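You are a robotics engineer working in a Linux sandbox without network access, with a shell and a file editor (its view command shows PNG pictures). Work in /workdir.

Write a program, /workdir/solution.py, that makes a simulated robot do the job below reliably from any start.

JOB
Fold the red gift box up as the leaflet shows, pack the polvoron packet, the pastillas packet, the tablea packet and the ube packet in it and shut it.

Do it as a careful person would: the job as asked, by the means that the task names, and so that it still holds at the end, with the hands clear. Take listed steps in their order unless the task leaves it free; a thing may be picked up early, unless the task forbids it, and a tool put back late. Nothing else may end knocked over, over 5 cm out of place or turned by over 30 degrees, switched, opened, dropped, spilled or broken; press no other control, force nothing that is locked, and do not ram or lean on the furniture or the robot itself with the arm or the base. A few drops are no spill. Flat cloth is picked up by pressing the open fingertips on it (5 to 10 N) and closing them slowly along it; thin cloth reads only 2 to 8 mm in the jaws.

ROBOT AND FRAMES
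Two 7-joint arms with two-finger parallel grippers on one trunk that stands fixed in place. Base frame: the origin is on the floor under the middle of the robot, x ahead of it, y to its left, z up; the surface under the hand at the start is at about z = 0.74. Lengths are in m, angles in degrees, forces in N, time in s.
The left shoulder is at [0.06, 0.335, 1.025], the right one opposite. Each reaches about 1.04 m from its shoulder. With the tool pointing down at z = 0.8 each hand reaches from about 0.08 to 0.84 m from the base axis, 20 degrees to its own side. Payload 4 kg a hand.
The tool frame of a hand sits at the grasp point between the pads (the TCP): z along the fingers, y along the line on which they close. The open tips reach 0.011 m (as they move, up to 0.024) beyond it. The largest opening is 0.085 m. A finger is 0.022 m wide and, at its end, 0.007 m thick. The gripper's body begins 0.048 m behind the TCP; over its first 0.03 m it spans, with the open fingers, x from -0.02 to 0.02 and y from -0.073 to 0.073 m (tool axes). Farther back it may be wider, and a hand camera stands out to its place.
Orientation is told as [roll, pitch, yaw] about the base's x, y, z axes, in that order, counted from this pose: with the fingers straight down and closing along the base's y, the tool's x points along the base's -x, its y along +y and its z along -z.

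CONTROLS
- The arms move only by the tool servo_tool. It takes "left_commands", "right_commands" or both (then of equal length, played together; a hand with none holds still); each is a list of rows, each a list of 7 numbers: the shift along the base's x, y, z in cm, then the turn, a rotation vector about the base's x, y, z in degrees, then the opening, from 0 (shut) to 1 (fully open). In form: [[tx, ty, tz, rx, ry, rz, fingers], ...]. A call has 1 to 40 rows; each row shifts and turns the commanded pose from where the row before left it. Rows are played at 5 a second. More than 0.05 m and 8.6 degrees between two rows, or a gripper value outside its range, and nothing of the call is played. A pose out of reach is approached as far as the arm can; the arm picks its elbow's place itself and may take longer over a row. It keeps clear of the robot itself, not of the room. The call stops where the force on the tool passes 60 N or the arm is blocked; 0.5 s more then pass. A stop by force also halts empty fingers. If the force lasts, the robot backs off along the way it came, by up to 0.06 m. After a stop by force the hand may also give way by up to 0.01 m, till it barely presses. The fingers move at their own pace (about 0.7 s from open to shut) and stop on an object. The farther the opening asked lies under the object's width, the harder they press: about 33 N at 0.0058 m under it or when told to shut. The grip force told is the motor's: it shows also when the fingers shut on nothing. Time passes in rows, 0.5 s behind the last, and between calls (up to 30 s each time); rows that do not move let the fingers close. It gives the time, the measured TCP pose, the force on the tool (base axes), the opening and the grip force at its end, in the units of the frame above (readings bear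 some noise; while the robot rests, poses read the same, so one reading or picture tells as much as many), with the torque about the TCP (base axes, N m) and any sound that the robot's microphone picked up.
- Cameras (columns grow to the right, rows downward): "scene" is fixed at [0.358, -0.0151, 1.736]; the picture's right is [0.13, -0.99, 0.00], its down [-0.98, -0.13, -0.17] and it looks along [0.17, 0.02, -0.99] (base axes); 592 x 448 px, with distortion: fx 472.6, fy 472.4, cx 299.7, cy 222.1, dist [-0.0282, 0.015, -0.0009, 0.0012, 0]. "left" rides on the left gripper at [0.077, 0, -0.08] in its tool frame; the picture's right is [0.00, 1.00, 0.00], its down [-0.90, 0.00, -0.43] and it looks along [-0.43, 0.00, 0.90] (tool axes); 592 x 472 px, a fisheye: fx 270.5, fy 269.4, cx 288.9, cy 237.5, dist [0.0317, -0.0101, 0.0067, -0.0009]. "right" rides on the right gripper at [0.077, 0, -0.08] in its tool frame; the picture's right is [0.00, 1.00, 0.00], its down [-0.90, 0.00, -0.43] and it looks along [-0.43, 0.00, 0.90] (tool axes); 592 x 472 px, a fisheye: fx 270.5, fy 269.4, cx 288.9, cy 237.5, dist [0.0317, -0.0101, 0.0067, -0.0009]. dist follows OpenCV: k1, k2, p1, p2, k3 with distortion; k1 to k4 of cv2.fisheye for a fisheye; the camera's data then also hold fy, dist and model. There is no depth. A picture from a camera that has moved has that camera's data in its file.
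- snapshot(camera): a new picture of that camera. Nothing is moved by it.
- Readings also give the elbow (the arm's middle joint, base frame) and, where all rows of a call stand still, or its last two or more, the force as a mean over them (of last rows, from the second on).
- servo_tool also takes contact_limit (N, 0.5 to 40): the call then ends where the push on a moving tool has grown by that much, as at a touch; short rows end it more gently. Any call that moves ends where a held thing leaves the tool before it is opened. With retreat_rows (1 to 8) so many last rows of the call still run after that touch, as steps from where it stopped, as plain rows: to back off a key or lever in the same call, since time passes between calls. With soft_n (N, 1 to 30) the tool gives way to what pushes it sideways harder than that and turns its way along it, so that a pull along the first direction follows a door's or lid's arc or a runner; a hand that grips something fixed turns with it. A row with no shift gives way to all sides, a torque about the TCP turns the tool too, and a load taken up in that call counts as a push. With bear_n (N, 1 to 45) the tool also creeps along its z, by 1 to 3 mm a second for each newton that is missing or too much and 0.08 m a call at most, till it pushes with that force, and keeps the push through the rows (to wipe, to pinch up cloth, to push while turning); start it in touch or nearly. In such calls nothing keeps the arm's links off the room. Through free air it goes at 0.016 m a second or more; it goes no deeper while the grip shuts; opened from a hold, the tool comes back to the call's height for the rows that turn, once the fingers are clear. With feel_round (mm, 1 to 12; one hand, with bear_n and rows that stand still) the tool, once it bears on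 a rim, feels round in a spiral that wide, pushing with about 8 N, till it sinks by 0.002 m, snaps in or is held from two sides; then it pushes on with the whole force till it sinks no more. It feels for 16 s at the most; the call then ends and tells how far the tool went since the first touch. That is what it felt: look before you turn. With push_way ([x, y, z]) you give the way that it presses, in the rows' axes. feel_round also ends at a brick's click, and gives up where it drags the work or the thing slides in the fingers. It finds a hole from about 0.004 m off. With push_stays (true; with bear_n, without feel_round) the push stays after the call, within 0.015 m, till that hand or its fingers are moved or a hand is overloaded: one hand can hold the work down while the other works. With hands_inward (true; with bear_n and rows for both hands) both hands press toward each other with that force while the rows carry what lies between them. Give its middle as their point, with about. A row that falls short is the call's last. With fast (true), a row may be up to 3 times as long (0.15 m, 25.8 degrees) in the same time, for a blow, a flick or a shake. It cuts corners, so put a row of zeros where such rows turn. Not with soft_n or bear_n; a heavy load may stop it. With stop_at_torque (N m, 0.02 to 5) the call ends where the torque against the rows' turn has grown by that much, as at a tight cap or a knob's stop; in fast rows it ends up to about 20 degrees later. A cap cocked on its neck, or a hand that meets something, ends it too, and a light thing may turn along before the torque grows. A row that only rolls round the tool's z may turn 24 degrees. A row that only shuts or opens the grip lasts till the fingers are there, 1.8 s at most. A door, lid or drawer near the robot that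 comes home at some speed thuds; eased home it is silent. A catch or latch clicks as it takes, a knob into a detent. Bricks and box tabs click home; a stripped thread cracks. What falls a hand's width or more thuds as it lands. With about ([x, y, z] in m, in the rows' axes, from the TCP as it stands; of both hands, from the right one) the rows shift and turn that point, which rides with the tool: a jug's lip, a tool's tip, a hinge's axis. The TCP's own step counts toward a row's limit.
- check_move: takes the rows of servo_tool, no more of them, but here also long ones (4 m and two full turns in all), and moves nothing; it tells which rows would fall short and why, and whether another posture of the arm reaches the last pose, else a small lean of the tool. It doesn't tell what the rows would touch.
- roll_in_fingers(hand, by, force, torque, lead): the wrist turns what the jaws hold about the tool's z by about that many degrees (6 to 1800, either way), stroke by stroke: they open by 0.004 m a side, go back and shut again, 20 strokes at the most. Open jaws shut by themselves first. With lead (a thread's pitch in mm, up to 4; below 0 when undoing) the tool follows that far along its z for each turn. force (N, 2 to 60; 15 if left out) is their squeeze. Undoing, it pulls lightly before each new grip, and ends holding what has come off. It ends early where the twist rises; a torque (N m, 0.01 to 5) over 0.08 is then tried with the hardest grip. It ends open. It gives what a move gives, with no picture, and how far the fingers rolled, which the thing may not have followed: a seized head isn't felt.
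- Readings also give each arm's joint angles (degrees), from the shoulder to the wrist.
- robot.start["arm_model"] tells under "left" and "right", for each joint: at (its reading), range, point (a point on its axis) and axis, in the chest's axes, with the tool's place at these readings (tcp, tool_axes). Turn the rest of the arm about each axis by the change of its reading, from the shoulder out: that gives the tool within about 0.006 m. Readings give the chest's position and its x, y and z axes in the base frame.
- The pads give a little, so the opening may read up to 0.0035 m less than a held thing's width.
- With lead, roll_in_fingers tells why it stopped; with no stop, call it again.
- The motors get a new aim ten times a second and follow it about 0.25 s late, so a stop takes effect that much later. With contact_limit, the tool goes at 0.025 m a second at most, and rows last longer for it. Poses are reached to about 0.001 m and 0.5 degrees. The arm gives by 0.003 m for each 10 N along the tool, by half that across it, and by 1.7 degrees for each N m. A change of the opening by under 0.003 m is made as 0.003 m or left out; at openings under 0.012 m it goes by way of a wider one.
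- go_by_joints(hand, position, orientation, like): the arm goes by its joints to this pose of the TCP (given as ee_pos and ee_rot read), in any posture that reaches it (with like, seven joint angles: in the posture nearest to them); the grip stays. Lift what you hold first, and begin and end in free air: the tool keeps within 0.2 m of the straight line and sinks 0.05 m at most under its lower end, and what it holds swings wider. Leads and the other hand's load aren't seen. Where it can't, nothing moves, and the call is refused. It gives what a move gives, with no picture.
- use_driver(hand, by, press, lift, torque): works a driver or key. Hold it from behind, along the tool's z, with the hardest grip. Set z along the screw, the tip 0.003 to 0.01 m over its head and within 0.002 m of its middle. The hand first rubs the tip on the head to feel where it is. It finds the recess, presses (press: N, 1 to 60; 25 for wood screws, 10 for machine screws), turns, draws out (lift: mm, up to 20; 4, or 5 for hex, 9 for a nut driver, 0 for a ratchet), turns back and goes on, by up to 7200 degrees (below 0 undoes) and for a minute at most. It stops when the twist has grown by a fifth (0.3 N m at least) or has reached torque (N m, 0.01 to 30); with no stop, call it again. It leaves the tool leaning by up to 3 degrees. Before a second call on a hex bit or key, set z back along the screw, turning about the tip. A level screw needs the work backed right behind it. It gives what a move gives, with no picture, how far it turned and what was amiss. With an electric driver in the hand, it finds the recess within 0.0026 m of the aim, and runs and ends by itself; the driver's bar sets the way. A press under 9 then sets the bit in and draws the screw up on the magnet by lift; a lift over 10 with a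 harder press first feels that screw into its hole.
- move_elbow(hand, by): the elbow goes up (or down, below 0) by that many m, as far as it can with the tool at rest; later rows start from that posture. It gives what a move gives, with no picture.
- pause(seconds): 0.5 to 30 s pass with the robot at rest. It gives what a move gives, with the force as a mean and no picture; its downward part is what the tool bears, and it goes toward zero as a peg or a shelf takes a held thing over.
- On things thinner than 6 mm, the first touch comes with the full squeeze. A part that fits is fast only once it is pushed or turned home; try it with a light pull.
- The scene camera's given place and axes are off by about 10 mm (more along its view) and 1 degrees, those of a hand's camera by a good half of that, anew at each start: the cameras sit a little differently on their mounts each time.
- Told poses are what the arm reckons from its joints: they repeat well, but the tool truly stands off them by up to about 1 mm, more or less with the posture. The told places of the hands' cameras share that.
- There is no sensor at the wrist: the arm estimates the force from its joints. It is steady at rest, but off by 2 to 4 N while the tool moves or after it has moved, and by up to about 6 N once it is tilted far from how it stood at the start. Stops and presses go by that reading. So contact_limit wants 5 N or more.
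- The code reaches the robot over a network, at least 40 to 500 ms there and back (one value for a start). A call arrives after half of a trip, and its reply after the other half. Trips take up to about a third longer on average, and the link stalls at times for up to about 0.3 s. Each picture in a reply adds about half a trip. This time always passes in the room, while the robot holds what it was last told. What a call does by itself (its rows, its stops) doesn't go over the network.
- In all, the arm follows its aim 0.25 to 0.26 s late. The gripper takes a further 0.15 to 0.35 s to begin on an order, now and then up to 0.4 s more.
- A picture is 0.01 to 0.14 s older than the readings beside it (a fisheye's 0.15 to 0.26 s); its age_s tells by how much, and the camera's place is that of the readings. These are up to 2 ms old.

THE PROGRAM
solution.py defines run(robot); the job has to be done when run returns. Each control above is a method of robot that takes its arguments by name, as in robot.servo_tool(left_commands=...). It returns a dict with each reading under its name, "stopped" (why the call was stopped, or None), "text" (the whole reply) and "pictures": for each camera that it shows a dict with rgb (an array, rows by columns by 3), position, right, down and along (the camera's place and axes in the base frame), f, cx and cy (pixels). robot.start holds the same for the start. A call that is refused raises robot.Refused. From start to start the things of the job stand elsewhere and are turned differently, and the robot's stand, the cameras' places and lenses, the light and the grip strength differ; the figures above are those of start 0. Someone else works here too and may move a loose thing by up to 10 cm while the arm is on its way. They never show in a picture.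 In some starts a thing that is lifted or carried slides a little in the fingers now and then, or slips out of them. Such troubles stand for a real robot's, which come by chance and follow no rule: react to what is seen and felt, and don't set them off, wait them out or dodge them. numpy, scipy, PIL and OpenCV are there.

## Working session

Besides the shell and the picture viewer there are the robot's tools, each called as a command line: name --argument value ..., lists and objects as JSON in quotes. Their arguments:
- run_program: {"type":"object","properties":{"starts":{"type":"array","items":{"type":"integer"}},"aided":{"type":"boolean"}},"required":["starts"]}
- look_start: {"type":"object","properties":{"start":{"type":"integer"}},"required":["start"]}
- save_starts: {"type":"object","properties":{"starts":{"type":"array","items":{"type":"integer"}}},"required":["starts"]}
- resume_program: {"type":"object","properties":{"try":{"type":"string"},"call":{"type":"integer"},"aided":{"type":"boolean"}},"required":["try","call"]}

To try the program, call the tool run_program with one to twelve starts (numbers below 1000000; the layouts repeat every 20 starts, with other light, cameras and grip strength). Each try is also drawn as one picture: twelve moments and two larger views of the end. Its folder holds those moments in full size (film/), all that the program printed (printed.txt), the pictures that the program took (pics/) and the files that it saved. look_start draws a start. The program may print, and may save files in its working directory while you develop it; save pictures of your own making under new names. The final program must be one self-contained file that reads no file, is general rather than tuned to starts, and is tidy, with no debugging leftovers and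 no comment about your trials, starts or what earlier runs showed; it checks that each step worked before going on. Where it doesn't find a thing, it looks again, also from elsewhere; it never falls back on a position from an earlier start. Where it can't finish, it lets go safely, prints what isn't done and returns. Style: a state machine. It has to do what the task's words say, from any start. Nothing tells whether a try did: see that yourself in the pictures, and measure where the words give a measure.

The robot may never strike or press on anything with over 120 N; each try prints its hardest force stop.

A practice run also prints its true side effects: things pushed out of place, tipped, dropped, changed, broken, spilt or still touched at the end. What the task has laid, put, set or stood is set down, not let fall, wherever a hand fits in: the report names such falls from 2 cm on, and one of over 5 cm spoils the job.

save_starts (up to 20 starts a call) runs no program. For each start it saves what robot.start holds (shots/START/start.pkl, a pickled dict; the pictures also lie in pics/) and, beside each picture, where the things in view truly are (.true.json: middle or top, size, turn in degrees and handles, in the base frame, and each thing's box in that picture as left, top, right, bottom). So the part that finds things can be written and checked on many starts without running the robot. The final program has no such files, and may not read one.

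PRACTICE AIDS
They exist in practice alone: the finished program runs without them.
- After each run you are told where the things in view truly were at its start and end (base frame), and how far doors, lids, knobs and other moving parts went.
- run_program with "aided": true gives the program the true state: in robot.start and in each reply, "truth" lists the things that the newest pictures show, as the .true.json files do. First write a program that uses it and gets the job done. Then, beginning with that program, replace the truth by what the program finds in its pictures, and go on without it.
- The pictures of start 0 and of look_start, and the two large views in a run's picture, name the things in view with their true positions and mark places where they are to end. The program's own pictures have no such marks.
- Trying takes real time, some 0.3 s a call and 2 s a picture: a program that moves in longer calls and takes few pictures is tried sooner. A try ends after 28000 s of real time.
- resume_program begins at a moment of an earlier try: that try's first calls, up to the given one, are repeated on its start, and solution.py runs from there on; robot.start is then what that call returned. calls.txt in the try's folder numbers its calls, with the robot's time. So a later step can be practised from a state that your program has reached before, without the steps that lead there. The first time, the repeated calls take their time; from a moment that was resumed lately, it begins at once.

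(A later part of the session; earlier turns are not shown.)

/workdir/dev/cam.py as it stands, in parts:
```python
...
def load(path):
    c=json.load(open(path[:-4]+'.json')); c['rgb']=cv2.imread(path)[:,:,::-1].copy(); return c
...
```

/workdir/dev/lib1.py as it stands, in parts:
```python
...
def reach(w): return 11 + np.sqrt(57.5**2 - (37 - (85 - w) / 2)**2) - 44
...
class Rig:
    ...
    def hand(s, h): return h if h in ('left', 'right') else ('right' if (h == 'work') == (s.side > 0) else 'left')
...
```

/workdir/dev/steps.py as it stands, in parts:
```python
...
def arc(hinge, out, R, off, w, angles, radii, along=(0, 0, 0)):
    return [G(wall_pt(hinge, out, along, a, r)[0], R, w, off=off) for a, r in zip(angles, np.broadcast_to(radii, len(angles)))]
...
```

View /workdir/dev/a.png

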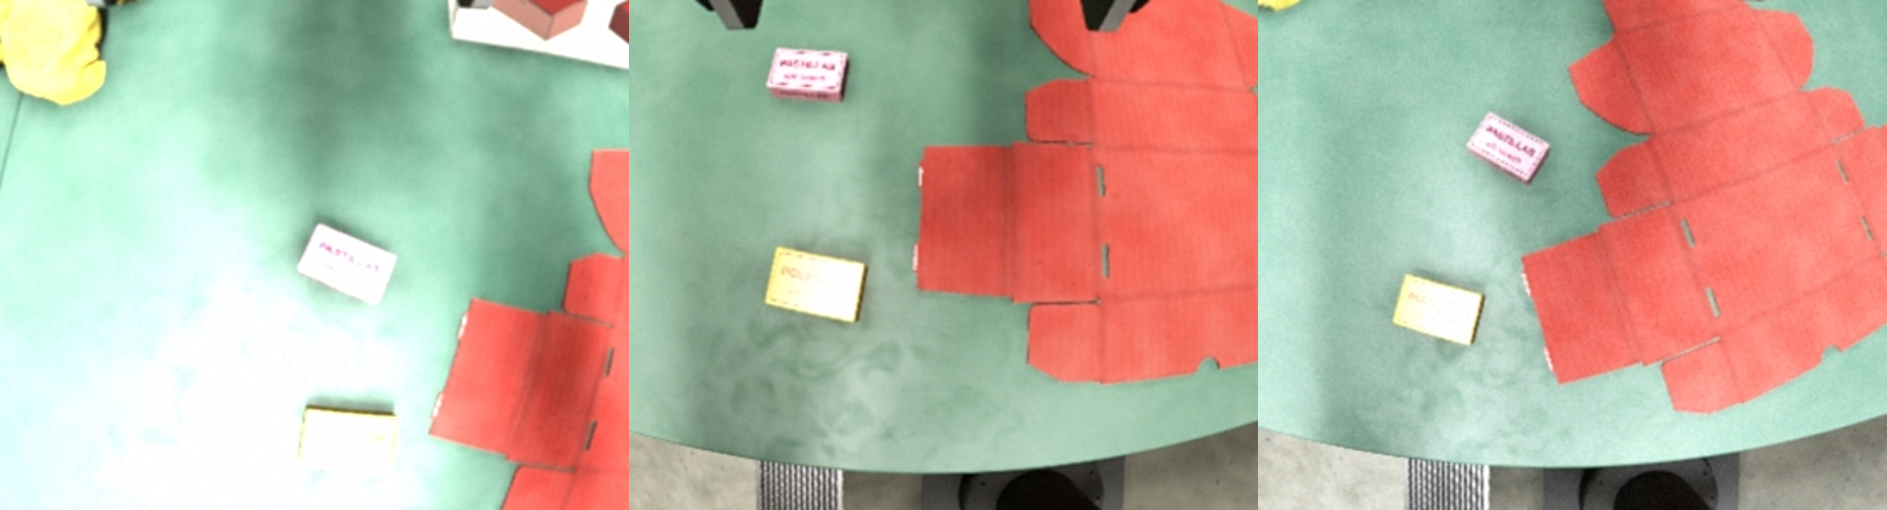

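```bash
mkdir -p /workdir/src; cd /workdir/src; cat > 1_geometry.py <<'P'
"""Fold the red gift box, pack the four packets in it and shut it.

Lengths are in mm, angles in degrees. Motions are written in the box's frame: u to its
right, v to its back (where the lid is), z up from the table. The hand on the +u side is
called "work" and the other one "hold"; mirroring the frame swaps the two.
"""
import re
from collections import Counter, namedtuple

import cv2
import numpy as np
from scipy import ndimage
from scipy.spatial.transform import Rotation

# ------------------------------------------------------------------------------ geometry

U, V, UP = np.eye(3)
HANDS = ("left", "right")
SIDE_SIGN = {"left": -1, "right": 1}
OPEN = 85
TABLE_HEIGHT = 740
CARD = 3


def sin(angle):
    return np.sin(np.radians(angle))


def cos(angle):
    return np.cos(np.radians(angle))


def unit(vector):
    return np.asarray(vector, float) / np.linalg.norm(vector)


def rot(axis, angle):
    return cv2.Rodrigues(unit(axis) * np.radians(angle))[0]


def turn_between(start, end):
    """Rotation vector, in degrees, that takes one set of axes to another."""
    return Rotation.from_matrix(end @ start.T).as_rotvec(degrees=True)


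def rectangle(u0, u1, v0, v1):
    return [(u0, v0), (u1, v0), (u1, v1), (u0, v1)]


def along_outline(corners, spacing):
    """Points round a polygon, at most `spacing` apart."""
    corners = np.array(corners, float)
    return np.vstack([np.linspace(a, b, int(np.linalg.norm(b - a) / spacing) + 1, endpoint=False)
                      for a, b in zip(corners, np.roll(corners, -1, axis=0))])


# A panel of the flat blank: the panel it hangs on, a point of its crease, the direction in
# which it leaves the crease, and its outline.
Panel = namedtuple("Panel", "parent crease outward outline")


def make_panels():
    panels = {
        "base": Panel(None, None, None, rectangle(-93.2, 93.2, -59, 59)),
        "front": Panel("base", (0, -59), (0, -1), rectangle(-90, 90, -121.3, -59)),
        "back": Panel("base", (0, 59), (0, 1), rectangle(-90, 90, 59, 121.9)),
        "lid": Panel("back", (0, 121.9), (0, 1), rectangle(-83, 83, 121.9, 236.6)),
        "tuck": Panel("lid", (0, 236.6), (0, 1), [(-79, 236.6), (79, 236.6), (79, 275), (73, 289),
                                                  (59, 295), (-59, 295), (-73, 289), (-79, 275)]),
    }
    ear = np.array([(90, 61.5), (144.5, 61.5), (144.5, 105), (120, 119), (90, 119)])
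    wing = [(81.7, 124), (90, 124), (104, 130), (118, 145), (137, 175), (137, 213), (85, 231), (81.7, 231)]
    for side, sign in SIDE_SIGN.items():
        for name, parent, crease, outline in (
                ("front ear", "front", 90, ear * (1, -1)),
                ("back ear", "back", 90, ear),
                ("wall", "base", 93.2, rectangle(93.2, 156.2, -59, 59)),
                ("rim", f"{side} wall", 156.2, rectangle(156.2, 163.1, -55, 55)),
                ("lining", f"{side} rim", 163.1, rectangle(163.1, 223.5, -54, 54)),
                ("wing", "lid", 81.7, wing)):
            panels[f"{side} {name}"] = Panel(parent, (sign * crease, 0), (sign, 0), np.array(outline) * (sign, 1))
    return panels


PANELS = make_panels()


def panel_frames(angles):
    """For each panel, the rotation and shift that take it from the flat blank to its place."""
    frames = {"base": (np.eye(3), UP * CARD / 2)}
    for name, panel in PANELS.items():
        if panel.parent:
            axes, shift = frames[panel.parent]
            fold = rot((panel.outward[1], -panel.outward[0], 0), angles.get(name, 0))
            crease = np.array([*panel.crease, 0.0])
            frames[name] = axes @ fold, shift + axes @ (crease - fold @ crease)
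    return frames


def box_frame(box):
    """Axes and origin of the box's frame in the robot's base frame; yaw 0 faces the robot."""
    return rot(UP, box["yaw"] - 90), np.array([box["x"], box["y"], box["z"]])


class Pose(namedtuple("Pose", "tcp axes opening")):
    """Place of the grasp point, tool axes (as columns) and opening of a hand."""

    def opened(self, opening):
        return self._replace(opening=opening)

    def shifted(self, *by):
        return self._replace(tcp=self.tcp + by)

    def backed(self, by):
        return self._replace(tcp=self.tcp - self.axes[:, 2] * by)

    def turned(self, point, axis, angle):
        turn = rot(axis, angle)
        return Pose(turn @ (self.tcp - point) + point, turn @ self.axes, self.opening)

    def mirrored(self):
        flip = np.diag([-1.0, 1, 1])
        return Pose(flip @ self.tcp, flip @ self.axes @ np.diag([1.0, -1, 1]), self.opening)


def upright(yaw=0, lean=0, towards=U):
    """Axes of a hand that points down, its camera in front at yaw 0, and then leans over."""
    down = np.array([[0, -1, 0], [-1, 0, 0], [0, 0, -1.0]])
    return rot(np.cross(UP, towards), lean) @ rot(UP, yaw) @ down


def standing(direction, camera):
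    """Axes of a hand that stands in `direction` from its tips, its camera towards `camera`."""
    z = -unit(direction)
    x = unit(camera - z * (z @ camera))
    return np.array([x, np.cross(z, x), z]).T


def tip_length(opening):
    """How far the fingertips reach beyond the grasp point: they swing on an arc."""
    return np.sqrt(57.5 ** 2 - (37 - (OPEN - opening) / 2) ** 2) - 33


def tips_at(point, axes, opening=0, offset=(0, 0, 0), foremost=None):
    """Pose that has the middle of the fingertips, moved by `offset` in tool axes, at a point.

    With `foremost`, the tips' leading corner in that direction comes level with the point.
    """
    point = np.array(point, float) - axes @ offset
    if foremost is not None:
        x, y, _ = np.abs(axes.T @ foremost)
        point -= foremost * (11 * x + (opening / 2 + 7) * y)
    return Pose(point - axes[:, 2] * tip_length(opening), axes, opening)


def finger_at(point, axes, opening, which, depth=3.5):
    """Pose that has the tip of the finger lying in the direction `which` at a point."""
    return tips_at(point, axes, opening, (0, (opening / 2 + depth) * np.sign(axes[:, 1] @ which), 0))


P
cat > 2_vision.py <<'P'
# -------------------------------------------------------------------------------- vision

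MOUNT_SPREAD = {"x": 6, "y": 6, "z": 6, "rx": 0.7, "ry": 0.7, "rz": 0.7}
MOUNT = {f"{hand} camera {axis}": spread for hand in HANDS for axis, spread in MOUNT_SPREAD.items()}
FINE = 2


class View:
    """A hand camera's picture. `state` holds what is known of the box and the camera mounts."""

    def __init__(self, hand, picture):
        self.hand = hand
        self.picture = picture
        self.position = 1000 * np.array(picture["position"])
        self.axes = np.array([picture["right"], picture["down"], picture["along"]]).T
        self.rgb = cv2.GaussianBlur(picture["rgb"].astype(np.float32), (0, 0), 0.8)
        red, green, blue = cv2.split(self.rgb)
        self.redness = (red - green) / (red + green + 10)
        self.blueness = (blue - green) / (blue + green + 10)
        self.table = (self.redness < -0.04) & (self.blueness > -0.25) & (green > 25)
        self.dark = self.rgb.max(axis=2) < 70
        self.box = self.find_card()

    def find_card(self):
        """The red card; small red patches and dark places tell nothing about it."""
        redness = cv2.resize(self.redness, None, fx=FINE, fy=FINE, interpolation=cv2.INTER_CUBIC)
        red = cv2.morphologyEx((redness > 0.13).astype(np.uint8), cv2.MORPH_OPEN, np.ones((3, 3)))
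        patches = cv2.findContours(red, cv2.RETR_EXTERNAL, cv2.CHAIN_APPROX_NONE)[0]
        areas = [cv2.contourArea(patch) for patch in patches]
        card = np.zeros_like(red)
        cv2.drawContours(card, [p for p, area in zip(patches, areas) if area > max(areas) / 4], -1, 1, -1)
        unknown = (self.dark & ~self.table) | (self.redness > 0.13)
        return Silhouette(self, card, unknown)

    def project(self, points, state):
        mount = np.array([state[f"{self.hand} camera {axis}"] for axis in MOUNT_SPREAD])
        local = ((points - self.position) @ self.axes - mount[:3]) @ cv2.Rodrigues(np.radians(mount[3:]))[0]
        radius = np.hypot(local[..., 0], local[..., 1]) + 1e-9
        angle = np.minimum(np.arctan2(radius, local[..., 2]), 1.6)
        lens = self.picture
        scale = angle * np.polyval([*lens["dist"][::-1], 1], angle ** 2) / radius
        return local[..., :2] * scale[..., None] * (lens["f"], lens["fy"]) + (lens["cx"], lens["cy"])

    def sample(self, image, points, state):
        """Values of an image of this view at points in the room; 0 where they are out of it."""
        pixels = self.project(points, state)
        return ndimage.map_coordinates(image.astype(np.float32), [pixels[..., 1], pixels[..., 0]], order=1)


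class Silhouette:
    """Where a view shows a thing, where it surely does not, and how far the outline is."""

    def __init__(self, view, fine_mask, unknown):
        self.view = view
        self.inside = fine_mask[::FINE, ::FINE] > 0
        self.outside = ~self.inside & ~unknown
        inward, outward = (cv2.distanceTransform(m, cv2.DIST_L2, 5) for m in (fine_mask, 1 - fine_mask))
        self.distance = cv2.GaussianBlur(np.where(fine_mask, 0.5 - inward, outward - 0.5), (0, 0), 1) / FINE
        hidden = ndimage.binary_opening(~self.inside & unknown, iterations=2)
        self.trusted = ~ndimage.binary_dilation(hidden, iterations=4, border_value=1)

    def draw(self, faces, state):
        """Mask of a shape's faces in this view, and the pixels of their points."""
        mask = np.zeros(self.inside.shape, np.uint8)
        pixels = self.view.project(np.vstack(faces), state)
        for face in np.split(np.round(pixels * 16).astype(np.int32), np.cumsum([len(f) for f in faces])[:-1]):
            cv2.fillPoly(mask, [face], 1, shift=4)
        return mask, pixels

    def outline_points(self, faces, state):
        """Indices of the shape's points that lie on its outline and are in plain view."""
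        mask, pixels = self.draw(faces, state)
        mask = cv2.morphologyEx(mask, cv2.MORPH_CLOSE, np.ones((5, 5)))
        depth = cv2.GaussianBlur(mask.astype(np.float32), (0, 0), 1.5)
        depth, trusted = (ndimage.map_coordinates(image, pixels.T[::-1], order=1)
                          for image in (depth, self.trusted.astype(np.float32)))
        return np.flatnonzero((depth < 0.76) & (trusted > 0.9))

    def offsets(self, points, state):
        """Signed distances, in pixels, of points from the outline seen."""
        pixels = (self.view.project(points, state) + 0.5) * FINE - 0.5
        return ndimage.map_coordinates(self.distance, pixels.T[::-1], order=1, mode="nearest")


def mismatch(shape, silhouettes, state):
    """Area in which a shape and its pictures disagree, as a share of the area seen."""
    faces = shape(state, rough=True)
    wrong = seen = 0
    for silhouette in silhouettes:
        drawn = silhouette.draw(faces, state)[0] > 0
        wrong += np.count_nonzero(drawn & silhouette.outside) + np.count_nonzero(silhouette.inside & ~drawn)
        seen += np.count_nonzero(silhouette.inside)
    return wrong / seen if seen else np.inf


def search(shape, silhouettes, state, steps):
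    """Rough fit: vary the values named in `steps`, in ever smaller steps, to lessen the mismatch."""
    least = mismatch(shape, silhouettes, state)
    for scale in (1, 0.5, 0.25, 0.125):
        for _ in range(8):
            before = least
            for name, step in steps.items():
                for sign in (1, -1):
                    trial = {**state, name: state[name] + sign * step * scale}
                    wrong = mismatch(shape, silhouettes, trial)
                    if wrong < least - 3e-4:
                        state, least = trial, wrong
                        break
            if least == before:
                break
    return state


def refine(shape, silhouettes, state, spreads):
    """Fine fit of the outline; `spreads` names the values to fit and how far off they may be.

    Returns the new state and the median distance, in pixels, that is left.
    """
    names = list(spreads)
    first = np.array([state[name] for name in names], float)
    stiffness = np.diag([4 / spread ** 2 for spread in spreads.values()])
    values = first.copy()
    left = np.zeros(0)

    def offsets(trial, chosen):
        trial = {**state, **dict(zip(names, trial))}
        points = np.vstack(shape(trial))
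        return np.concatenate([s.offsets(points[which], trial) for s, which in zip(silhouettes, chosen)])

    for tolerance in (8, 8, 5, 5, 3, 3, 2, 1.5, 1.2, 1, 1, 1):
        current = {**state, **dict(zip(names, values))}
        chosen = [s.outline_points(shape(current), current) for s in silhouettes]
        left = offsets(values, chosen)
        slopes = np.array([offsets(values + step, chosen) - offsets(values - step, chosen)
                           for step in 0.2 * np.eye(len(names))]) / 0.4
        weighted = slopes / (1 + (left / tolerance) ** 2) ** 2
        values -= np.linalg.solve(weighted @ slopes.T + stiffness, weighted @ left + stiffness @ (values - first))
    return {**state, **dict(zip(names, values))}, np.median(np.abs(left)) if len(left) > 15 else np.inf


def card_faces(spacing, layers):
    outlines = {name: along_outline(panel.outline, spacing) for name, panel in PANELS.items()}
    return [(name, np.column_stack([outline, np.full(len(outline), layer)]))
            for name, outline in outlines.items() for layer in layers]


ROUGH_FACES = card_faces(40, [0])
FINE_FACES = card_faces(7, [CARD / 2, -CARD / 4])


def box_shape(state, rough=False):
    """The faces of the box's panels, in the base frame."""
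    axes, origin = box_frame(state)
    frames = panel_frames(state)
    return [face @ (axes @ frames[name][0]).T + (axes @ frames[name][1] + origin)
            for name, face in (ROUGH_FACES if rough else FINE_FACES)]


GRID_STEP = 5
GRID_CORNER = np.array([100, -750])
GRID = np.stack(np.meshgrid(np.arange(190), np.arange(300), indexing="ij"), -1) * GRID_STEP + GRID_CORNER


def seen_from_above(views, images, state, height=0):
    """For each cell of a grid over the table, in how many of the views' images it is set."""
    cells = np.dstack([GRID, np.full(GRID.shape[:2], state["z"] + height)])
    return sum(view.sample(image, cells, state) for view, image in zip(views, images))


def find_blank(views, state):
    """Rough place of the flat blank, or None if it is not in the views."""
    red = seen_from_above(views, [view.box.inside for view in views], state) > 0.5
    if red.sum() * GRID_STEP ** 2 < 50000:
        return None
    middle = np.median(GRID[red], axis=0)
    silhouettes = [view.box for view in views]
    guesses = [{**state, "x": middle[0] - 50 * cos(yaw), "y": middle[1] - 50 * sin(yaw), "yaw": yaw}
               for yaw in range(-180, 180, 15)]
    guesses.sort(key=lambda guess: mismatch(box_shape, silhouettes, guess))
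    fits = [search(box_shape, silhouettes, guess, {"x": 24, "y": 24, "yaw": 8}) for guess in guesses[:3]]
    best = min(fits, key=lambda fit: mismatch(box_shape, silhouettes, fit))
    return best if mismatch(box_shape, silhouettes, best) < 0.25 else None


P
cd ..; cat > dev/t1.py <<'P'
import pickle,json,time
exec(open('src/1_geometry.py').read()+open('src/2_vision.py').read())
for n in range(20):
    s=pickle.load(open(f'shots/{n}/start.pkl','rb')); t0=time.time()
    views=[View(h,s['pictures'][h]) for h in HANDS]
    st={**dict.fromkeys([*PANELS,*MOUNT],0),'z':740}
    st=find_blank(views,st); t1=time.time()
    b=[t for t in json.load(open(f'shots/{n}/pics/000_left.true.json'))['things']+json.load(open(f'shots/{n}/pics/000_scene.true.json'))['things'] if t['name']=='red gift box'][0]
    S=[v.box for v in views]; m0=mismatch(box_shape,S,st)
    st,res=refine(box_shape,S,st,{'x':30,'y':30,'yaw':10,**MOUNT})
    print(n,'%.1f %.1f %.1f'%(st['x']-b['centre'][0]*1000,st['y']-b['centre'][1]*1000,st['yaw']-90-b['yaw']),'mis %.3f %.3f res %.2f'%(m0,mismatch(box_shape,S,st),res),'t %.1f %.1f'%(t1-t0,time.time()-t1))
P
python3 dev/t1.py
```

```text
0 3.0 0.2 0.7 mis 0.088 0.020 res 0.38 t 0.3 0.3
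1 3.5 -3.2 0.1 mis 0.068 0.033 res 0.39 t 0.2 0.3
2 4.9 0.1 -0.4 mis 0.034 0.016 res 0.41 t 0.2 0.3
3 -0.3 -2.8 0.0 mis 0.051 0.017 res 0.37 t 0.2 0.3
4 -4.2 -2.4 0.5 mis 0.057 0.018 res 0.46 t 0.2 0.3
5 5.9 -3.4 0.4 mis 0.041 0.017 res 0.36 t 0.3 0.3
6 3.8 -6.2 -0.1 mis 0.065 0.024 res 0.32 t 0.2 0.3
7 0.1 1.4 0.2 mis 0.042 0.024 res 0.34 t 0.2 0.3
8 4.9 -2.2 0.8 mis 0.041 0.029 res 0.35 t 0.2 0.3
9 2.1 -2.8 0.6 mis 0.079 0.017 res 0.38 t 0.2 0.3
10 1.5 -2.6 -0.2 mis 0.075 0.015 res 0.39 t 0.2 0.3
11 3.0 -5.9 -0.4 mis 0.047 0.014 res 0.40 t 0.2 0.3
12 2.5 1.8 -0.2 mis 0.046 0.017 res 0.37 t 0.2 0.3
13 -0.8 -2.5 -0.5 mis 0.053 0.020 res 0.41 t 0.2 0.3
14 -3.2 4.0 0.7 mis 0.049 0.033 res 0.38 t 0.2 0.3
15 -3.7 -0.2 -0.7 mis 0.058 0.019 res 0.40 t 0.2 0.3
16 0.9 -3.0 0.4 mis 0.026 0.015 res 0.41 t 0.2 0.3
17 2.9 1.9 -0.2 mis 0.033 0.015 res 0.43 t 0.2 0.3
18 5.0 -2.4 -0.2 mis 0.033 0.017 res 0.38 t 0.2 0.3
19 5.5 1.7 0.1 mis 0.093 0.032 res 0.39 t 0.2 0.3
```

```bash
cd /workdir; cat > dev/t2.py <<'P'
import pickle,json,time
exec(open('src/1_geometry.py').read()+open('src/2_vision.py').read())
acc=0;cnt=0;col=0
us,vs=np.arange(0,235,.5),np.arange(305,-130,-.5)
for n in range(20):
    s=pickle.load(open(f'shots/{n}/start.pkl','rb'))
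    views=[View(h,s['pictures'][h]) for h in HANDS]
    st=find_blank(views,{**dict.fromkeys([*PANELS,*MOUNT],0),'z':740})
    st,res=refine(box_shape,[v.box for v in views],st,{'x':30,'y':30,'yaw':10,**MOUNT})
    A,o=box_frame(st)
    for v in views:
        for sg in (1,-1):
            P=np.stack([*np.meshgrid(us*sg,vs),np.full((len(vs),len(us)),3.)],-1)@A.T+o
            w=v.sample(v.box.trusted,P,st)*(np.linalg.norm(P-v.position,axis=-1)<430)
            acc=acc+w*v.sample(v.redness,P,st); cnt=cnt+w
im=np.clip((acc/np.maximum(cnt,1e-3)+.15)/.55*255,0,255).astype(np.uint8)
im=cv2.cvtColor(cv2.resize(im,None,fx=2,fy=2),cv2.COLOR_GRAY2BGR)
for p in PANELS.values():
    q=np.array(p.outline,float); cv2.polylines(im,[np.round(np.c_[q[:,0]*4,(305-q[:,1])*4]).astype(np.int32)],True,(0,0,255),1)
cv2.imwrite('dev/a.png',cv2.rotate(im,cv2.ROTATE_90_CLOCKWISE))
P
python3 dev/t2.py
```

```text
(no output)
```

View /workdir/dev/a.png

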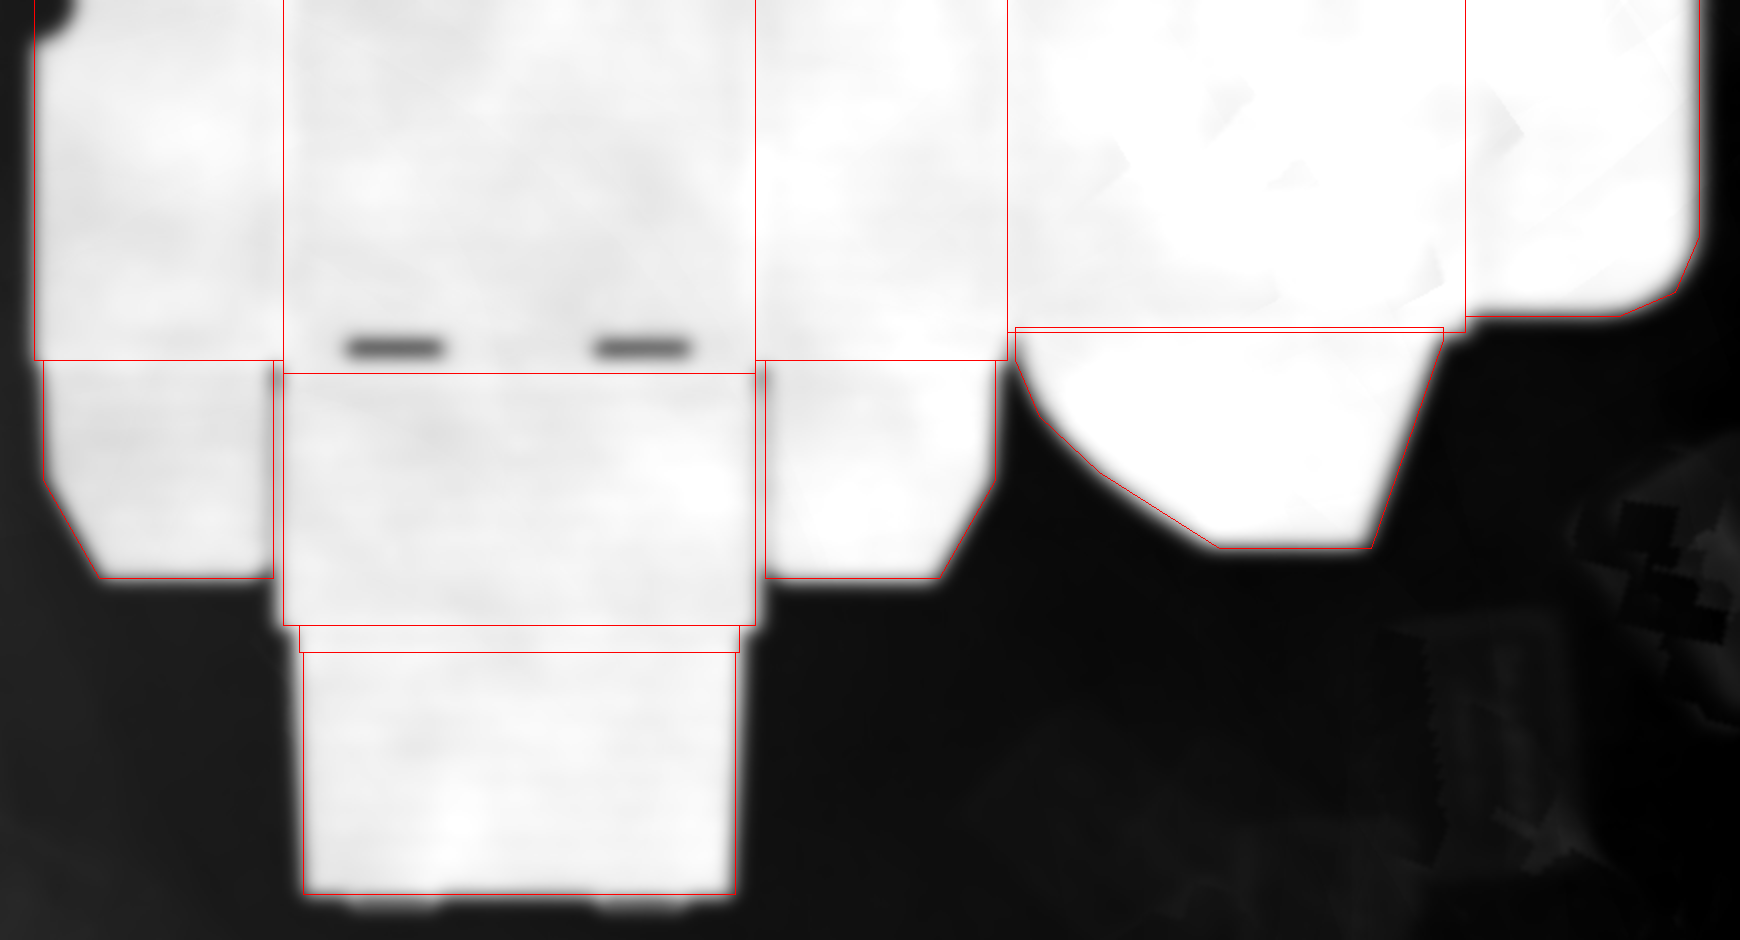

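```bash
cd /workdir/src; python3 - <<'P'
s=open('1_geometry.py').read()
s=s.replace("rectangle(93.2, 156.2, -59, 59)","rectangle(93.2, 156.2, -60.5, 60.5)").replace("rectangle(156.2, 163.1, -55, 55)","rectangle(156.2, 163.1, -56.3, 56.3)")
s=s.replace("rectangle(163.1, 223.5, -54, 54)","[(163.1, -56.3), (223.5, -54), (223.5, 54), (163.1, 56.3)]")
s=s.replace("(104, 130), (118, 145), (137, 175), (137, 213)","(104, 130), (119, 145), (137, 173), (137, 213)")
open('1_geometry.py','w').write(s)
P
cat > 3_hands.py <<'P'
# -------------------------------------------------------------------------------- motion

TOOL_AT_ZERO = np.diag([-1.0, 1, -1])
MAX_ROWS = 40


class Setback(Exception):
    """A step did not go as planned; the hands must be freed and the work looked at again."""


class Hands:
    """Moves the two hands by poses in the box's frame, which `side` = -1 mirrors."""

    def __init__(self, robot):
        self.robot = robot
        self.reading = robot.start
        self.aims = {hand: self.measured(hand) for hand in HANDS}
        self.side, self.axes, self.origin = 1, np.eye(3), np.zeros(3)
        self.clicks = 0

    def face(self, box, side):
        axes, self.origin = box_frame(box)
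        self.side, self.axes = side, axes @ np.diag([side, 1.0, 1])

    def hand(self, role):
        return "right" if (role == "work") == (self.side > 0) else "left"

    def to_base(self, pose):
        return Pose(self.origin + self.axes @ pose.tcp, self.axes @ pose.axes * (1, self.side, 1), pose.opening)

    def to_box(self, pose):
        return Pose((pose.tcp - self.origin) @ self.axes, self.axes.T @ pose.axes * (1, self.side, 1), pose.opening)

    def measured(self, hand):
        turn = Rotation.from_euler("xyz", self.reading[f"{hand}_ee_rot"], degrees=True).as_matrix()
        return Pose(1000 * np.array(self.reading[f"{hand}_ee_pos"]), turn @ TOOL_AT_ZERO,
                    1000 * self.reading[f"{hand}_grip_width"])

    def aim(self, role):
        return self.to_box(self.aims[self.hand(role)])

    def force(self, role):
        return np.array(self.reading[f"{self.hand(role)}_wrist_force"]) @ self.axes

    def width(self, role):
        return self.measured(self.hand(role)).opening

    def settle(self, *hands):
        """Count further moves from where the hands really are."""
        for hand in hands:
            self.aims[hand] = self.measured(hand).opened(self.aims[hand].opening)

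    def track(self, hand, way, step, turn):
        """The poses of a way, with more between them so that no stride is too long."""
        last, poses = self.aims[hand], []
        for pose in map(self.to_base, way):
            shift, swing = pose.tcp - last.tcp, turn_between(last.axes, pose.axes)
            count = int(max(np.linalg.norm(shift) / step, np.linalg.norm(swing) / turn)) + 1
            for share in np.arange(1, count + 1) / count:
                poses.append(Pose(last.tcp + share * shift,
                                  Rotation.from_rotvec(share * swing, degrees=True).as_matrix() @ last.axes,
                                  last.opening + share * (pose.opening - last.opening)))
            last = pose
        return poses

    def tracks(self, hold, work, step, turn):
        tracks = {self.hand(role): self.track(self.hand(role), way, step, turn)
                  for role, way in (("hold", hold), ("work", work)) if way}
        length = max(map(len, tracks.values()))
        return {hand: track + track[-1:] * (length - len(track)) for hand, track in tracks.items()}

    @staticmethod
    def rows(start, poses):
        return [[*map(float, (pose.tcp - last.tcp) / 10), *map(float, turn_between(last.axes, pose.axes)),
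                 float(np.clip(pose.opening / OPEN, 0, 1))] for last, pose in zip([start, *poses], poses)]

    def go(self, hold=None, work=None, step=35, turn=7.5, touch=None, free=False):
        """Move through the poses given for each role.

        With `touch` (N) the move ends at a contact, and the result tells if there was one.
        `free` says that it ends in free air, where a drift of the aims can be taken out.
        """
        tracks = self.tracks(hold, work, step, turn)
        limit = {"contact_limit": touch} if touch else {}
        while any(tracks.values()):
            commands = {f"{hand}_commands": self.rows(self.aims[hand], track[:MAX_ROWS])
                        for hand, track in tracks.items()}
            self.reading = self.robot.servo_tool(**commands, **limit)
            for hand, track in tracks.items():
                self.aims[hand] = track[:MAX_ROWS][-1]
            text, stopped = self.reading["text"], self.reading["stopped"]
            self.clicks += text.count("click")
            played = MAX_ROWS
            if stopped or "short by" in text:
                self.settle(*tracks)
                if not stopped:
                    raise Setback("a pose was out of reach")
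                if "left the tool" not in text:
                    if touch:
                        return True
                    raise Setback(stopped)
                played = int(re.search(r"stopped in row (\d+)", text)[1]) - 1
            tracks = {hand: track[played:] for hand, track in tracks.items()}
        if free:
            self.settle(*tracks)
        return False

    def expect_grip(self, role, least, most, what):
        if not least <= self.width(role) <= most:
            raise Setback(f"{what} is not in the fingers")

    def press(self, role, pose, force, sideways=(0, 0), give=0.38):
        """Bear down with a force on something that a pose just touches (`give`: mm per N)."""
        self.go(**{role: [pose.shifted(0, 0, 40)]}, free=True)
        self.go(**{role: [pose.shifted(0, 0, 6)]}, step=15)
        unloaded = self.force(role)
        self.go(**{role: [pose.shifted(0, 0, -0.6 * give * force)]}, step=5)
        for _ in range(2):
            missing = (*sideways, force) - (self.force(role) - unloaded)
            self.go(**{role: [self.aim(role).shifted(*(-missing * (0.45, 0.45, give)))]}, step=4)
        if (self.force(role) - unloaded)[2] < force / 2:
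            raise Setback("there was nothing to press on")


class Rehearsal(Hands):
    """Goes through steps without moving, to ask the robot whether their poses are in reach."""

    def __init__(self, hands):
        self.__dict__.update(hands.__dict__)
        self.aims = dict(hands.aims)
        self.way = [dict(hands.aims)]

    def go(self, hold=None, work=None, **_):
        tracks = self.tracks(hold, work, 60, 15)
        for poses in zip(*tracks.values()):
            self.aims.update(zip(tracks, poses))
            self.way.append(dict(self.aims))
        return False

    def expect_grip(self, role, least, most, what):
        pass

    def press(self, role, pose, force, sideways=(0, 0), give=0.38):
        self.go(**{role: [pose]})

    def in_reach(self):
        strides = [max(max(np.linalg.norm(b[hand].tcp - a[hand].tcp) / 4,
                           np.linalg.norm(turn_between(a[hand].axes, b[hand].axes))) for hand in HANDS)
                   for a, b in zip(self.way, self.way[1:])]
        covered = np.cumsum(strides)
        picks = np.unique(np.searchsorted(covered, np.linspace(0, covered[-1], MAX_ROWS)))
        commands = {f"{hand}_commands": self.rows(self.way[0][hand], [self.way[i + 1][hand] for i in picks])
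                    for hand in HANDS}
        return "fall short" not in self.robot.check_move(**commands)["text"]


P
cat > 4_steps.py <<'P'
# --------------------------------------------------------------------------------- steps
# A crease keeps a good half of the angle that it has been bent by, so every panel is bent
# well past the angle at which it is to stay. Steps begin and end with the hands near PARK.

PARK = tips_at((200, 0, 170), upright(-90, 40), OPEN)
FRONT_CREASE = np.array([0, -59, CARD / 2])


def side_name(hands, role="work"):
    return hands.hand(role)


def on_panel(angles, name, u, v, above=0):
    """Place of the blank's point (u, v) and axes of its panel, with the creases at `angles`."""
    axes, shift = panel_frames(angles)[name]
    return shift + axes @ (u, v, above), axes


def under_front(angle, radius):
    """Shut fingertips on the outer face of the front wall, `radius` from its crease."""
    point = on_panel({"front": angle}, "front", 25, -59 - radius, -CARD / 2)[0]
    return tips_at(point, upright(0, np.interp(angle, (44, 100), (0, 28)), (0.3, -1, 0)), 0, (-11, 0, 0))


BASE_FROM_BEHIND = tips_at((10, 10, CARD), upright(0, 28, V), OPEN, foremost=-UP)


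def reach_for_front(hands):
    hands.go(hold=[BASE_FROM_BEHIND.shifted(-20, 0, 80)], work=[under_front(0, 71).shifted(0, 0, 80)], free=True)


def fold_front(hands):
    """Hold the base down, peel the front edge up with a fingertip and push the wall over."""
    hands.press("hold", BASE_FROM_BEHIND, 32, sideways=(0, 4))
    hands.go(work=[under_front(0, 71).shifted(0, 0, 10)], free=True)
    hands.go(work=[under_front(0, 69).shifted(0, 0, -0.5)], step=5)
    hands.go(work=[under_front(0, 53).shifted(0, 0, -0.5)], step=3)
    hands.go(work=[under_front(angle, 53) for angle in range(3, 25, 3)], step=3)
    hands.go(work=[under_front(24, 72), under_front(0, 72)], step=8)
    hands.go(work=[under_front(0, 56)], step=4)
    hands.go(work=[under_front(angle, np.interp(angle, (4, 44), (55, 48)))
                   for angle in (*range(4, 45, 4), *range(50, 137, 6))])
    hands.go(work=[under_front(angle, 50) for angle in range(124, 50, -12)]
             + [under_front(50, 56), under_front(50, 56).shifted(0, -10, 70)])
    hands.go(hold=[BASE_FROM_BEHIND.shifted(0, 0, 15), BASE_FROM_BEHIND.shifted(-30, 0, 110)])


def front_grip(angle, lean):
    """Pinch on the front wall, left of its thumb notch."""
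    return tips_at((-32, -59, 28), upright(90, lean, -U)).turned(FRONT_CREASE, U, 90 - angle)


def above_front(angle, lean):
    return front_grip(angle, lean).shifted(0, (angle - 90) / 2, 55).opened(50)


def take_front(hands, angle, lean):
    grip = front_grip(angle, lean)
    hands.go(hold=[above_front(angle, lean).shifted(-20, 0, 30), above_front(angle, lean)], free=True)
    hands.go(hold=[grip.opened(50)], step=12)
    hands.go(hold=[grip.opened(10), grip, grip, grip])
    hands.expect_grip("hold", 1.5, 7, "the front wall")


def leave_front(hands, angle, lean):
    grip = front_grip(angle, lean).opened(50)
    hands.go(hold=[grip, grip, grip, above_front(angle, lean), above_front(angle, lean).shifted(-20, 0, 30)])


def slide_box(hands, box, goal):
    """Take the box by its front wall and slide it to another place on the table."""
    take_front(hands, box["front"], 0)
    hands.face(goal, hands.side)
    hands.go(hold=[front_grip(box["front"], 0)], step=10, turn=3)
    leave_front(hands, box["front"], 0)


def rolled(pose, share):
    """A pose that rides with the blank while its work side is tipped up."""
    return pose.turned(np.array([-120, 0, 0]), V, -14 * share).shifted(0, 0, 5 * share)


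def back_ear_grip(wall, ear=None):
    """Pinch on the back ear; bending the ear keeps the hand clear of the table and the lid."""
    ear = np.interp(wall, (15, 60, 110, 165), (36, 15, -5, -42)) if ear is None else ear
    point, axes = on_panel({"back": wall, "right back ear": ear}, "right back ear", 108, 96)
    return tips_at(point, standing(axes @ (cos(25), sin(25), 0), axes[:, 1]))


BASE_OVER_FRONT = tips_at((-10, -25, CARD), upright(0, 25, -V), OPEN, foremost=-UP)


def fold_back(hands, box):
    """Tip the blank to get hold of a back ear, then hold the base down and swing the wall over."""
    front = box["front"] - 4
    grip, ear = front_grip(front, 0), rolled(back_ear_grip(0, 18), 1)
    take_front(hands, box["front"], 0)
    hands.go(hold=[rolled(grip, share) for share in (0, 0.3, 0.6, 1)])
    hands.go(work=[ear.backed(70).shifted(0, 0, 30).opened(55), ear.backed(60).opened(55)], free=True)
    hands.go(work=[ear.opened(55)], step=15)
    hands.go(work=[ear.opened(10), ear, ear, ear])
    hands.expect_grip("work", 1.5, 7, "the back ear")
    shares = (0.75, 0.5, 0.25, 0)
    hands.go(hold=[rolled(grip, share) for share in shares],
             work=[rolled(back_ear_grip(14 * (1 - share), 36 - 18 * share), share) for share in shares])
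    leave_front(hands, front, 0)
    hands.go(hold=[BASE_OVER_FRONT.shifted(0, -15, 100), BASE_OVER_FRONT.shifted(0, 0, 65)])
    hands.press("hold", BASE_OVER_FRONT, 32)
    hands.go(work=[back_ear_grip(angle) for angle in range(20, 141, 5)])
    for top in (144, 148, 152):
        hands.go(work=[back_ear_grip(top)])
        if np.linalg.norm(hands.force("work")) > 20:
            break
    hands.go(work=[back_ear_grip(angle) for angle in np.linspace(top - 7, 86, 9)])
    ear = back_ear_grip(86).opened(50)
    hands.go(work=[ear, ear, ear, ear.backed(70)])
    hands.go(hold=[BASE_OVER_FRONT.shifted(0, 0, 15), BASE_OVER_FRONT.shifted(0, -15, 100)])


def behind_ear(wall, wall_angle, angle, gap=0):
    """Shut fingertips on the outer face of an ear."""
    name = f"right {wall} ear"
    point, axes = on_panel({wall: wall_angle, name: angle}, name, 130, 79 if wall == "back" else -89, -CARD / 2 - gap)
    angles, u, v = {"back": ((20, 90, 170), (0.7, 0.4, 0.2), (0.05, -0.1, -0.35)),
                    "front": ((0, 90, 170), (0.25, 0.3, 0.25), (-0.2, 0, 0.2))}[wall]
    direction = (np.interp(angle, angles, u), np.interp(angle, angles, v), 1)
    return tips_at(point, standing(direction, -V), foremost=axes[:, 2])


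def fold_ear(hands, wall, wall_angle):
    """Push an ear in as far as it goes, so that it stays about square to its wall."""
    first = -18 if wall == "back" else -5
    start = behind_ear(wall, wall_angle, first, 12)
    near = start.shifted(60, 0, 25) if wall == "back" else start.shifted(20, -10, 60)
    hands.go(work=[near.shifted(30, 0, 60), near], free=True)
    hands.go(work=[start], step=25)
    hands.go(work=[behind_ear(wall, wall_angle, angle) for angle in np.linspace(first, 166, 18)])
    end = behind_ear(wall, wall_angle, 75, 5)
    hands.go(work=[behind_ear(wall, wall_angle, angle) for angle in np.linspace(154, 75, 7)] + [end, end.backed(70)])


def hold_front_upright(hands, box):
    take_front(hands, box["front"], 18)
    hands.go(hold=[front_grip(angle, 18) for angle in np.linspace(box["front"], 90, 5)])


def fold_ears(hands, box, walls=("back", "front")):
    hold_front_upright(hands, box)
    for wall in walls:
        fold_ear(hands, wall, box["back"] if wall == "back" else 90)
    hands.go(hold=[front_grip(angle, 18) for angle in np.linspace(90, box["front"], 5)])
    leave_front(hands, box["front"], 18)


def ears_grip(share, u=-90):
    """Pinch on the tips of both ears; lowering it (share 1) draws the back wall upright."""
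    return tips_at((u, 16 - 12 * share, 31 - 20 * share), upright(180, 34 - 18 * share, -V))


def take_ears(hands, box):
    """Hold the front and back walls upright by their ears on the hold side."""
    hands.face(box, -hands.side)
    hold_front_upright(hands, box)
    wide, grip = ears_grip(0, -94).mirrored().opened(40), ears_grip(0, -91).mirrored()
    hands.go(work=[wide.shifted(20, 0, 90), wide.shifted(0, 0, 60)], step=25, free=True)
    hands.go(work=[wide], step=20)
    hands.go(work=[grip.opened(12), grip, grip, grip])
    hands.expect_grip("work", 1.5, 9, "the pair of ears")
    hands.go(work=[ears_grip(share).mirrored() for share in (0.25, 0.5, 0.75, 1)], step=4)
    hands.go(work=[ears_grip(1).mirrored().shifted(0, 0, -6), ears_grip(1).mirrored()], step=3)
    leave_front(hands, 90, 18)
    hands.face(box, -hands.side)
    return ears_grip(1)


WALL_GRIP = tips_at((-89.8, -12, 40), upright(0, 8, -V), 10).opened(0)


def take_wall(hands):
    """Pinch the finished side wall on the hold side."""
    hands.go(hold=[WALL_GRIP.shifted(-30, -15, 100).opened(40), WALL_GRIP.backed(50).opened(40)], free=True)
    hands.go(hold=[WALL_GRIP.opened(40)], step=15)
    hands.go(hold=[WALL_GRIP.opened(14), WALL_GRIP, WALL_GRIP, WALL_GRIP])
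    hands.expect_grip("hold", 6, 15, "the side wall")
    return WALL_GRIP


def let_go(hands, grip):
    grip = grip.opened(40)
    hands.go(hold=[grip, grip, grip, grip.shifted(0, -5, 40), grip.shifted(-20, -15, 90)])


def inner_finger(u, z, opening, lean):
    return finger_at((u, 0, z), upright(0, lean), opening, -U)


# u, z, opening and lean that lift the side flap, curl it over the ears and take it astride.
SIDE_UP = [(186, 55, 0, 42), (160, 84, 35, 35), (128, 100, 65, 28), (92, 104, 75, 22)]
SIDE_OVER = [(66, 96, 75, 15), (54, 75, 72, 12), (49, 58, 55, 8)]
SIDE_DOWN = [(53, 42, 42, 3), (61, 24, 31, 0), (62, 7, 30, 0)]


def fold_side(hands, grip):
    """Roll a side flap over the ears, squeeze it and press its tabs into the base's slots."""
    def tipped(angle):
        return grip.turned(np.array([-93, 0, 0]), V, -angle).shifted(0, 0, angle / 3)

    hands.go(hold=[tipped(angle) for angle in (3, 6, 9, 11)])
    hands.go(work=[inner_finger(245, 110, 0, 42)], free=True)
    hands.go(work=[inner_finger(240, 36, 0, 42), inner_finger(203, 27, 0, 42)], step=12)
    hands.go(hold=[tipped(angle) for angle in (9, 6, 3, 0)])
    for keys, step in ((SIDE_UP, 8), (SIDE_OVER, 6), (SIDE_DOWN, 5)):
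        hands.go(work=[inner_finger(*key) for key in keys], step=step)
    for opening in (24, 20, 16, 12, 8):
        hands.go(work=[inner_finger(91.5 - opening, 7 + (24 - opening) / 5, opening, 0)] * 3)
    squeeze = inner_finger(81.3, 10, 10, 0)
    hands.go(work=[squeeze.opened(0)] * 3)
    rim = tips_at((89, 0, 66), upright())
    hands.go(work=[squeeze.opened(36)] * 3 + [tips_at((90, 0, 85), upright(), 36)] + [rim.shifted(0, 0, 24)] * 3,
             free=True)
    hands.go(work=[rim.shifted(0, 0, 6)])
    hands.go(work=[rim.shifted(0, 0, -9)], step=3)
    hands.go(work=[rim.shifted(0, 0, 10), rim.shifted(10, -10, 60)])
    let_go(hands, grip)


def tuck_grip(box, angle):
    point, axes = on_panel({**box, "tuck": angle}, "tuck", 54, 264)
    return tips_at(point, standing(axes @ (cos(28), sin(28), 0), axes[:, 1]))


def crease_tuck(hands, box):
    """Pinch the tuck flap from the side and bend it forward."""
    grip = tuck_grip(box, box["tuck"])
    hands.go(work=[grip.backed(100).opened(45), grip.backed(60).opened(45)], free=True)
    hands.go(work=[grip.opened(45)], step=20)
    hands.go(work=[grip.opened(10), grip, grip, grip])
    hands.expect_grip("work", 1.5, 7, "the tuck flap")
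    hands.go(work=[tuck_grip(box, angle) for angle in (*np.linspace(box["tuck"], 119, 18), *np.linspace(112, 60, 8))])
    grip = tuck_grip(box, 60).opened(40)
    hands.go(work=[grip, grip, grip, grip.backed(70)])


def at_wing(box, u, above, opening, swing):
    point, axes = on_panel(box, "lid", u, 160, above)
    direction = axes @ (cos(swing) * cos(15), sin(15), -sin(swing) * cos(15))
    return finger_at(point, standing(direction, axes[:, 1]), opening, axes[:, 2])


# u, height over the lid, opening and swing of the finger that sweeps a wing onto the lid.
WING_SWEEP = [(116, -20, 32, 22), (114, -4, 32, 22), (111, 14, 32, 20), (101, 27, 32, 15), (85, 33, 32, 8),
              (68, 33, 32, 2), (54, 32, 32, 0), (48, 22, 21, 0), (47, 10, 8, 0)]


def crease_wing(hands, box):
    """Sweep a wing in and squeeze it flat on the lid; it springs back to a right angle."""
    start = at_wing(box, 150, -22, 32, 22)
    hands.go(work=[start.shifted(60, 0, 40), start], free=True)
    hands.go(work=[at_wing(box, *key) for key in WING_SWEEP + WING_SWEEP[-1:] * 3], step=6)
    back_out = [WING_SWEEP[i] for i in (7, 6, 6, 5, 4)] + [(150, 33, 32, 8)]
    hands.go(work=[at_wing(box, *key) for key in back_out], step=10)


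RIM_PRESS = tips_at((-88, 0, 66), upright(90, 88, -U), 60, foremost=-UP)
LID_U = -20
LID_SKIN = CARD / 2 + 2


def behind_lid(lid, down, lean, opening):
    """The rear fingertip on the lid, `down` from the tuck flap's crease."""
    point = on_panel({"back": 90, "lid": lid}, "lid", LID_U, 236.6 - down, -CARD / 2)[0]
    return finger_at(point, upright(-90, lean, V), opening, V, depth=0)


def astride(lid, tuck, down, out):
    """One fingertip on the lid and one on the tuck flap, so far from the crease between them."""
    angles = {"back": 90, "lid": lid, "tuck": tuck}
    rear = on_panel(angles, "lid", LID_U, 236.6 - down, -CARD / 2)[0]
    front = on_panel(angles, "tuck", LID_U, 236.6 + out, -CARD / 2)[0]
    span = front - rear
    return tips_at((rear + front) / 2, upright(-90, np.degrees(np.arctan2(span[2], -span[1])), V),
                   np.linalg.norm(span))


TUCK_IN = [(42, 59, 20, 40), (46, 70, 24, 40), (50, 82, 28, 40), (53, 94, 33, 39), (56, 104, 38, 38),
           (58, 112, 42, 37), (62, 114, 44, 35), (66, 113, 46, 32), (70, 110, 48, 29), (74, 106, 50, 25),
           (78, 101, 50, 20)]


def shut_lid(hands, box):
    """Bring the lid down while the front finger steers the tuck flap in behind the front wall."""
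    hands.go(hold=[RIM_PRESS.backed(60).shifted(0, 0, 55)])
    hands.press("hold", RIM_PRESS, 20, give=0.6)
    first = box["back"] + box["lid"] - 90
    start = behind_lid(first, np.interp(first, (-19, 0), (14, 20)), 10, OPEN).shifted(0, 12, 0)
    hands.go(work=[start.shifted(150, -20, 100), start.shifted(0, 0, 80)], free=True)
    hands.go(work=[start], step=15)
    hands.go(work=[behind_lid(lid, np.interp(lid, (-19, 0), (15, 20)), np.interp(lid, (-19, 20), (10, 15)), OPEN)
                   for lid in np.linspace(first, 40, 7)] + [behind_lid(40, 20, 15, 56)] * 2, step=10)
    hands.go(work=[astride(*key) for key in TUCK_IN for _ in range(2)], step=5)
    hands.go(work=[behind_lid(79, 50, -5, 60)] + [behind_lid(lid, 50, 0, 80) for lid in (80, 85, 90, 95)], step=4)
    hands.go(work=[behind_lid(95, 50, 0, 80).shifted(0, 0, up) for up in (12, 80)], step=10)
    hands.go(hold=[RIM_PRESS.shifted(0, 0, 15), RIM_PRESS.backed(50).shifted(0, 0, 50)])


P
```

```text
(no output)
```

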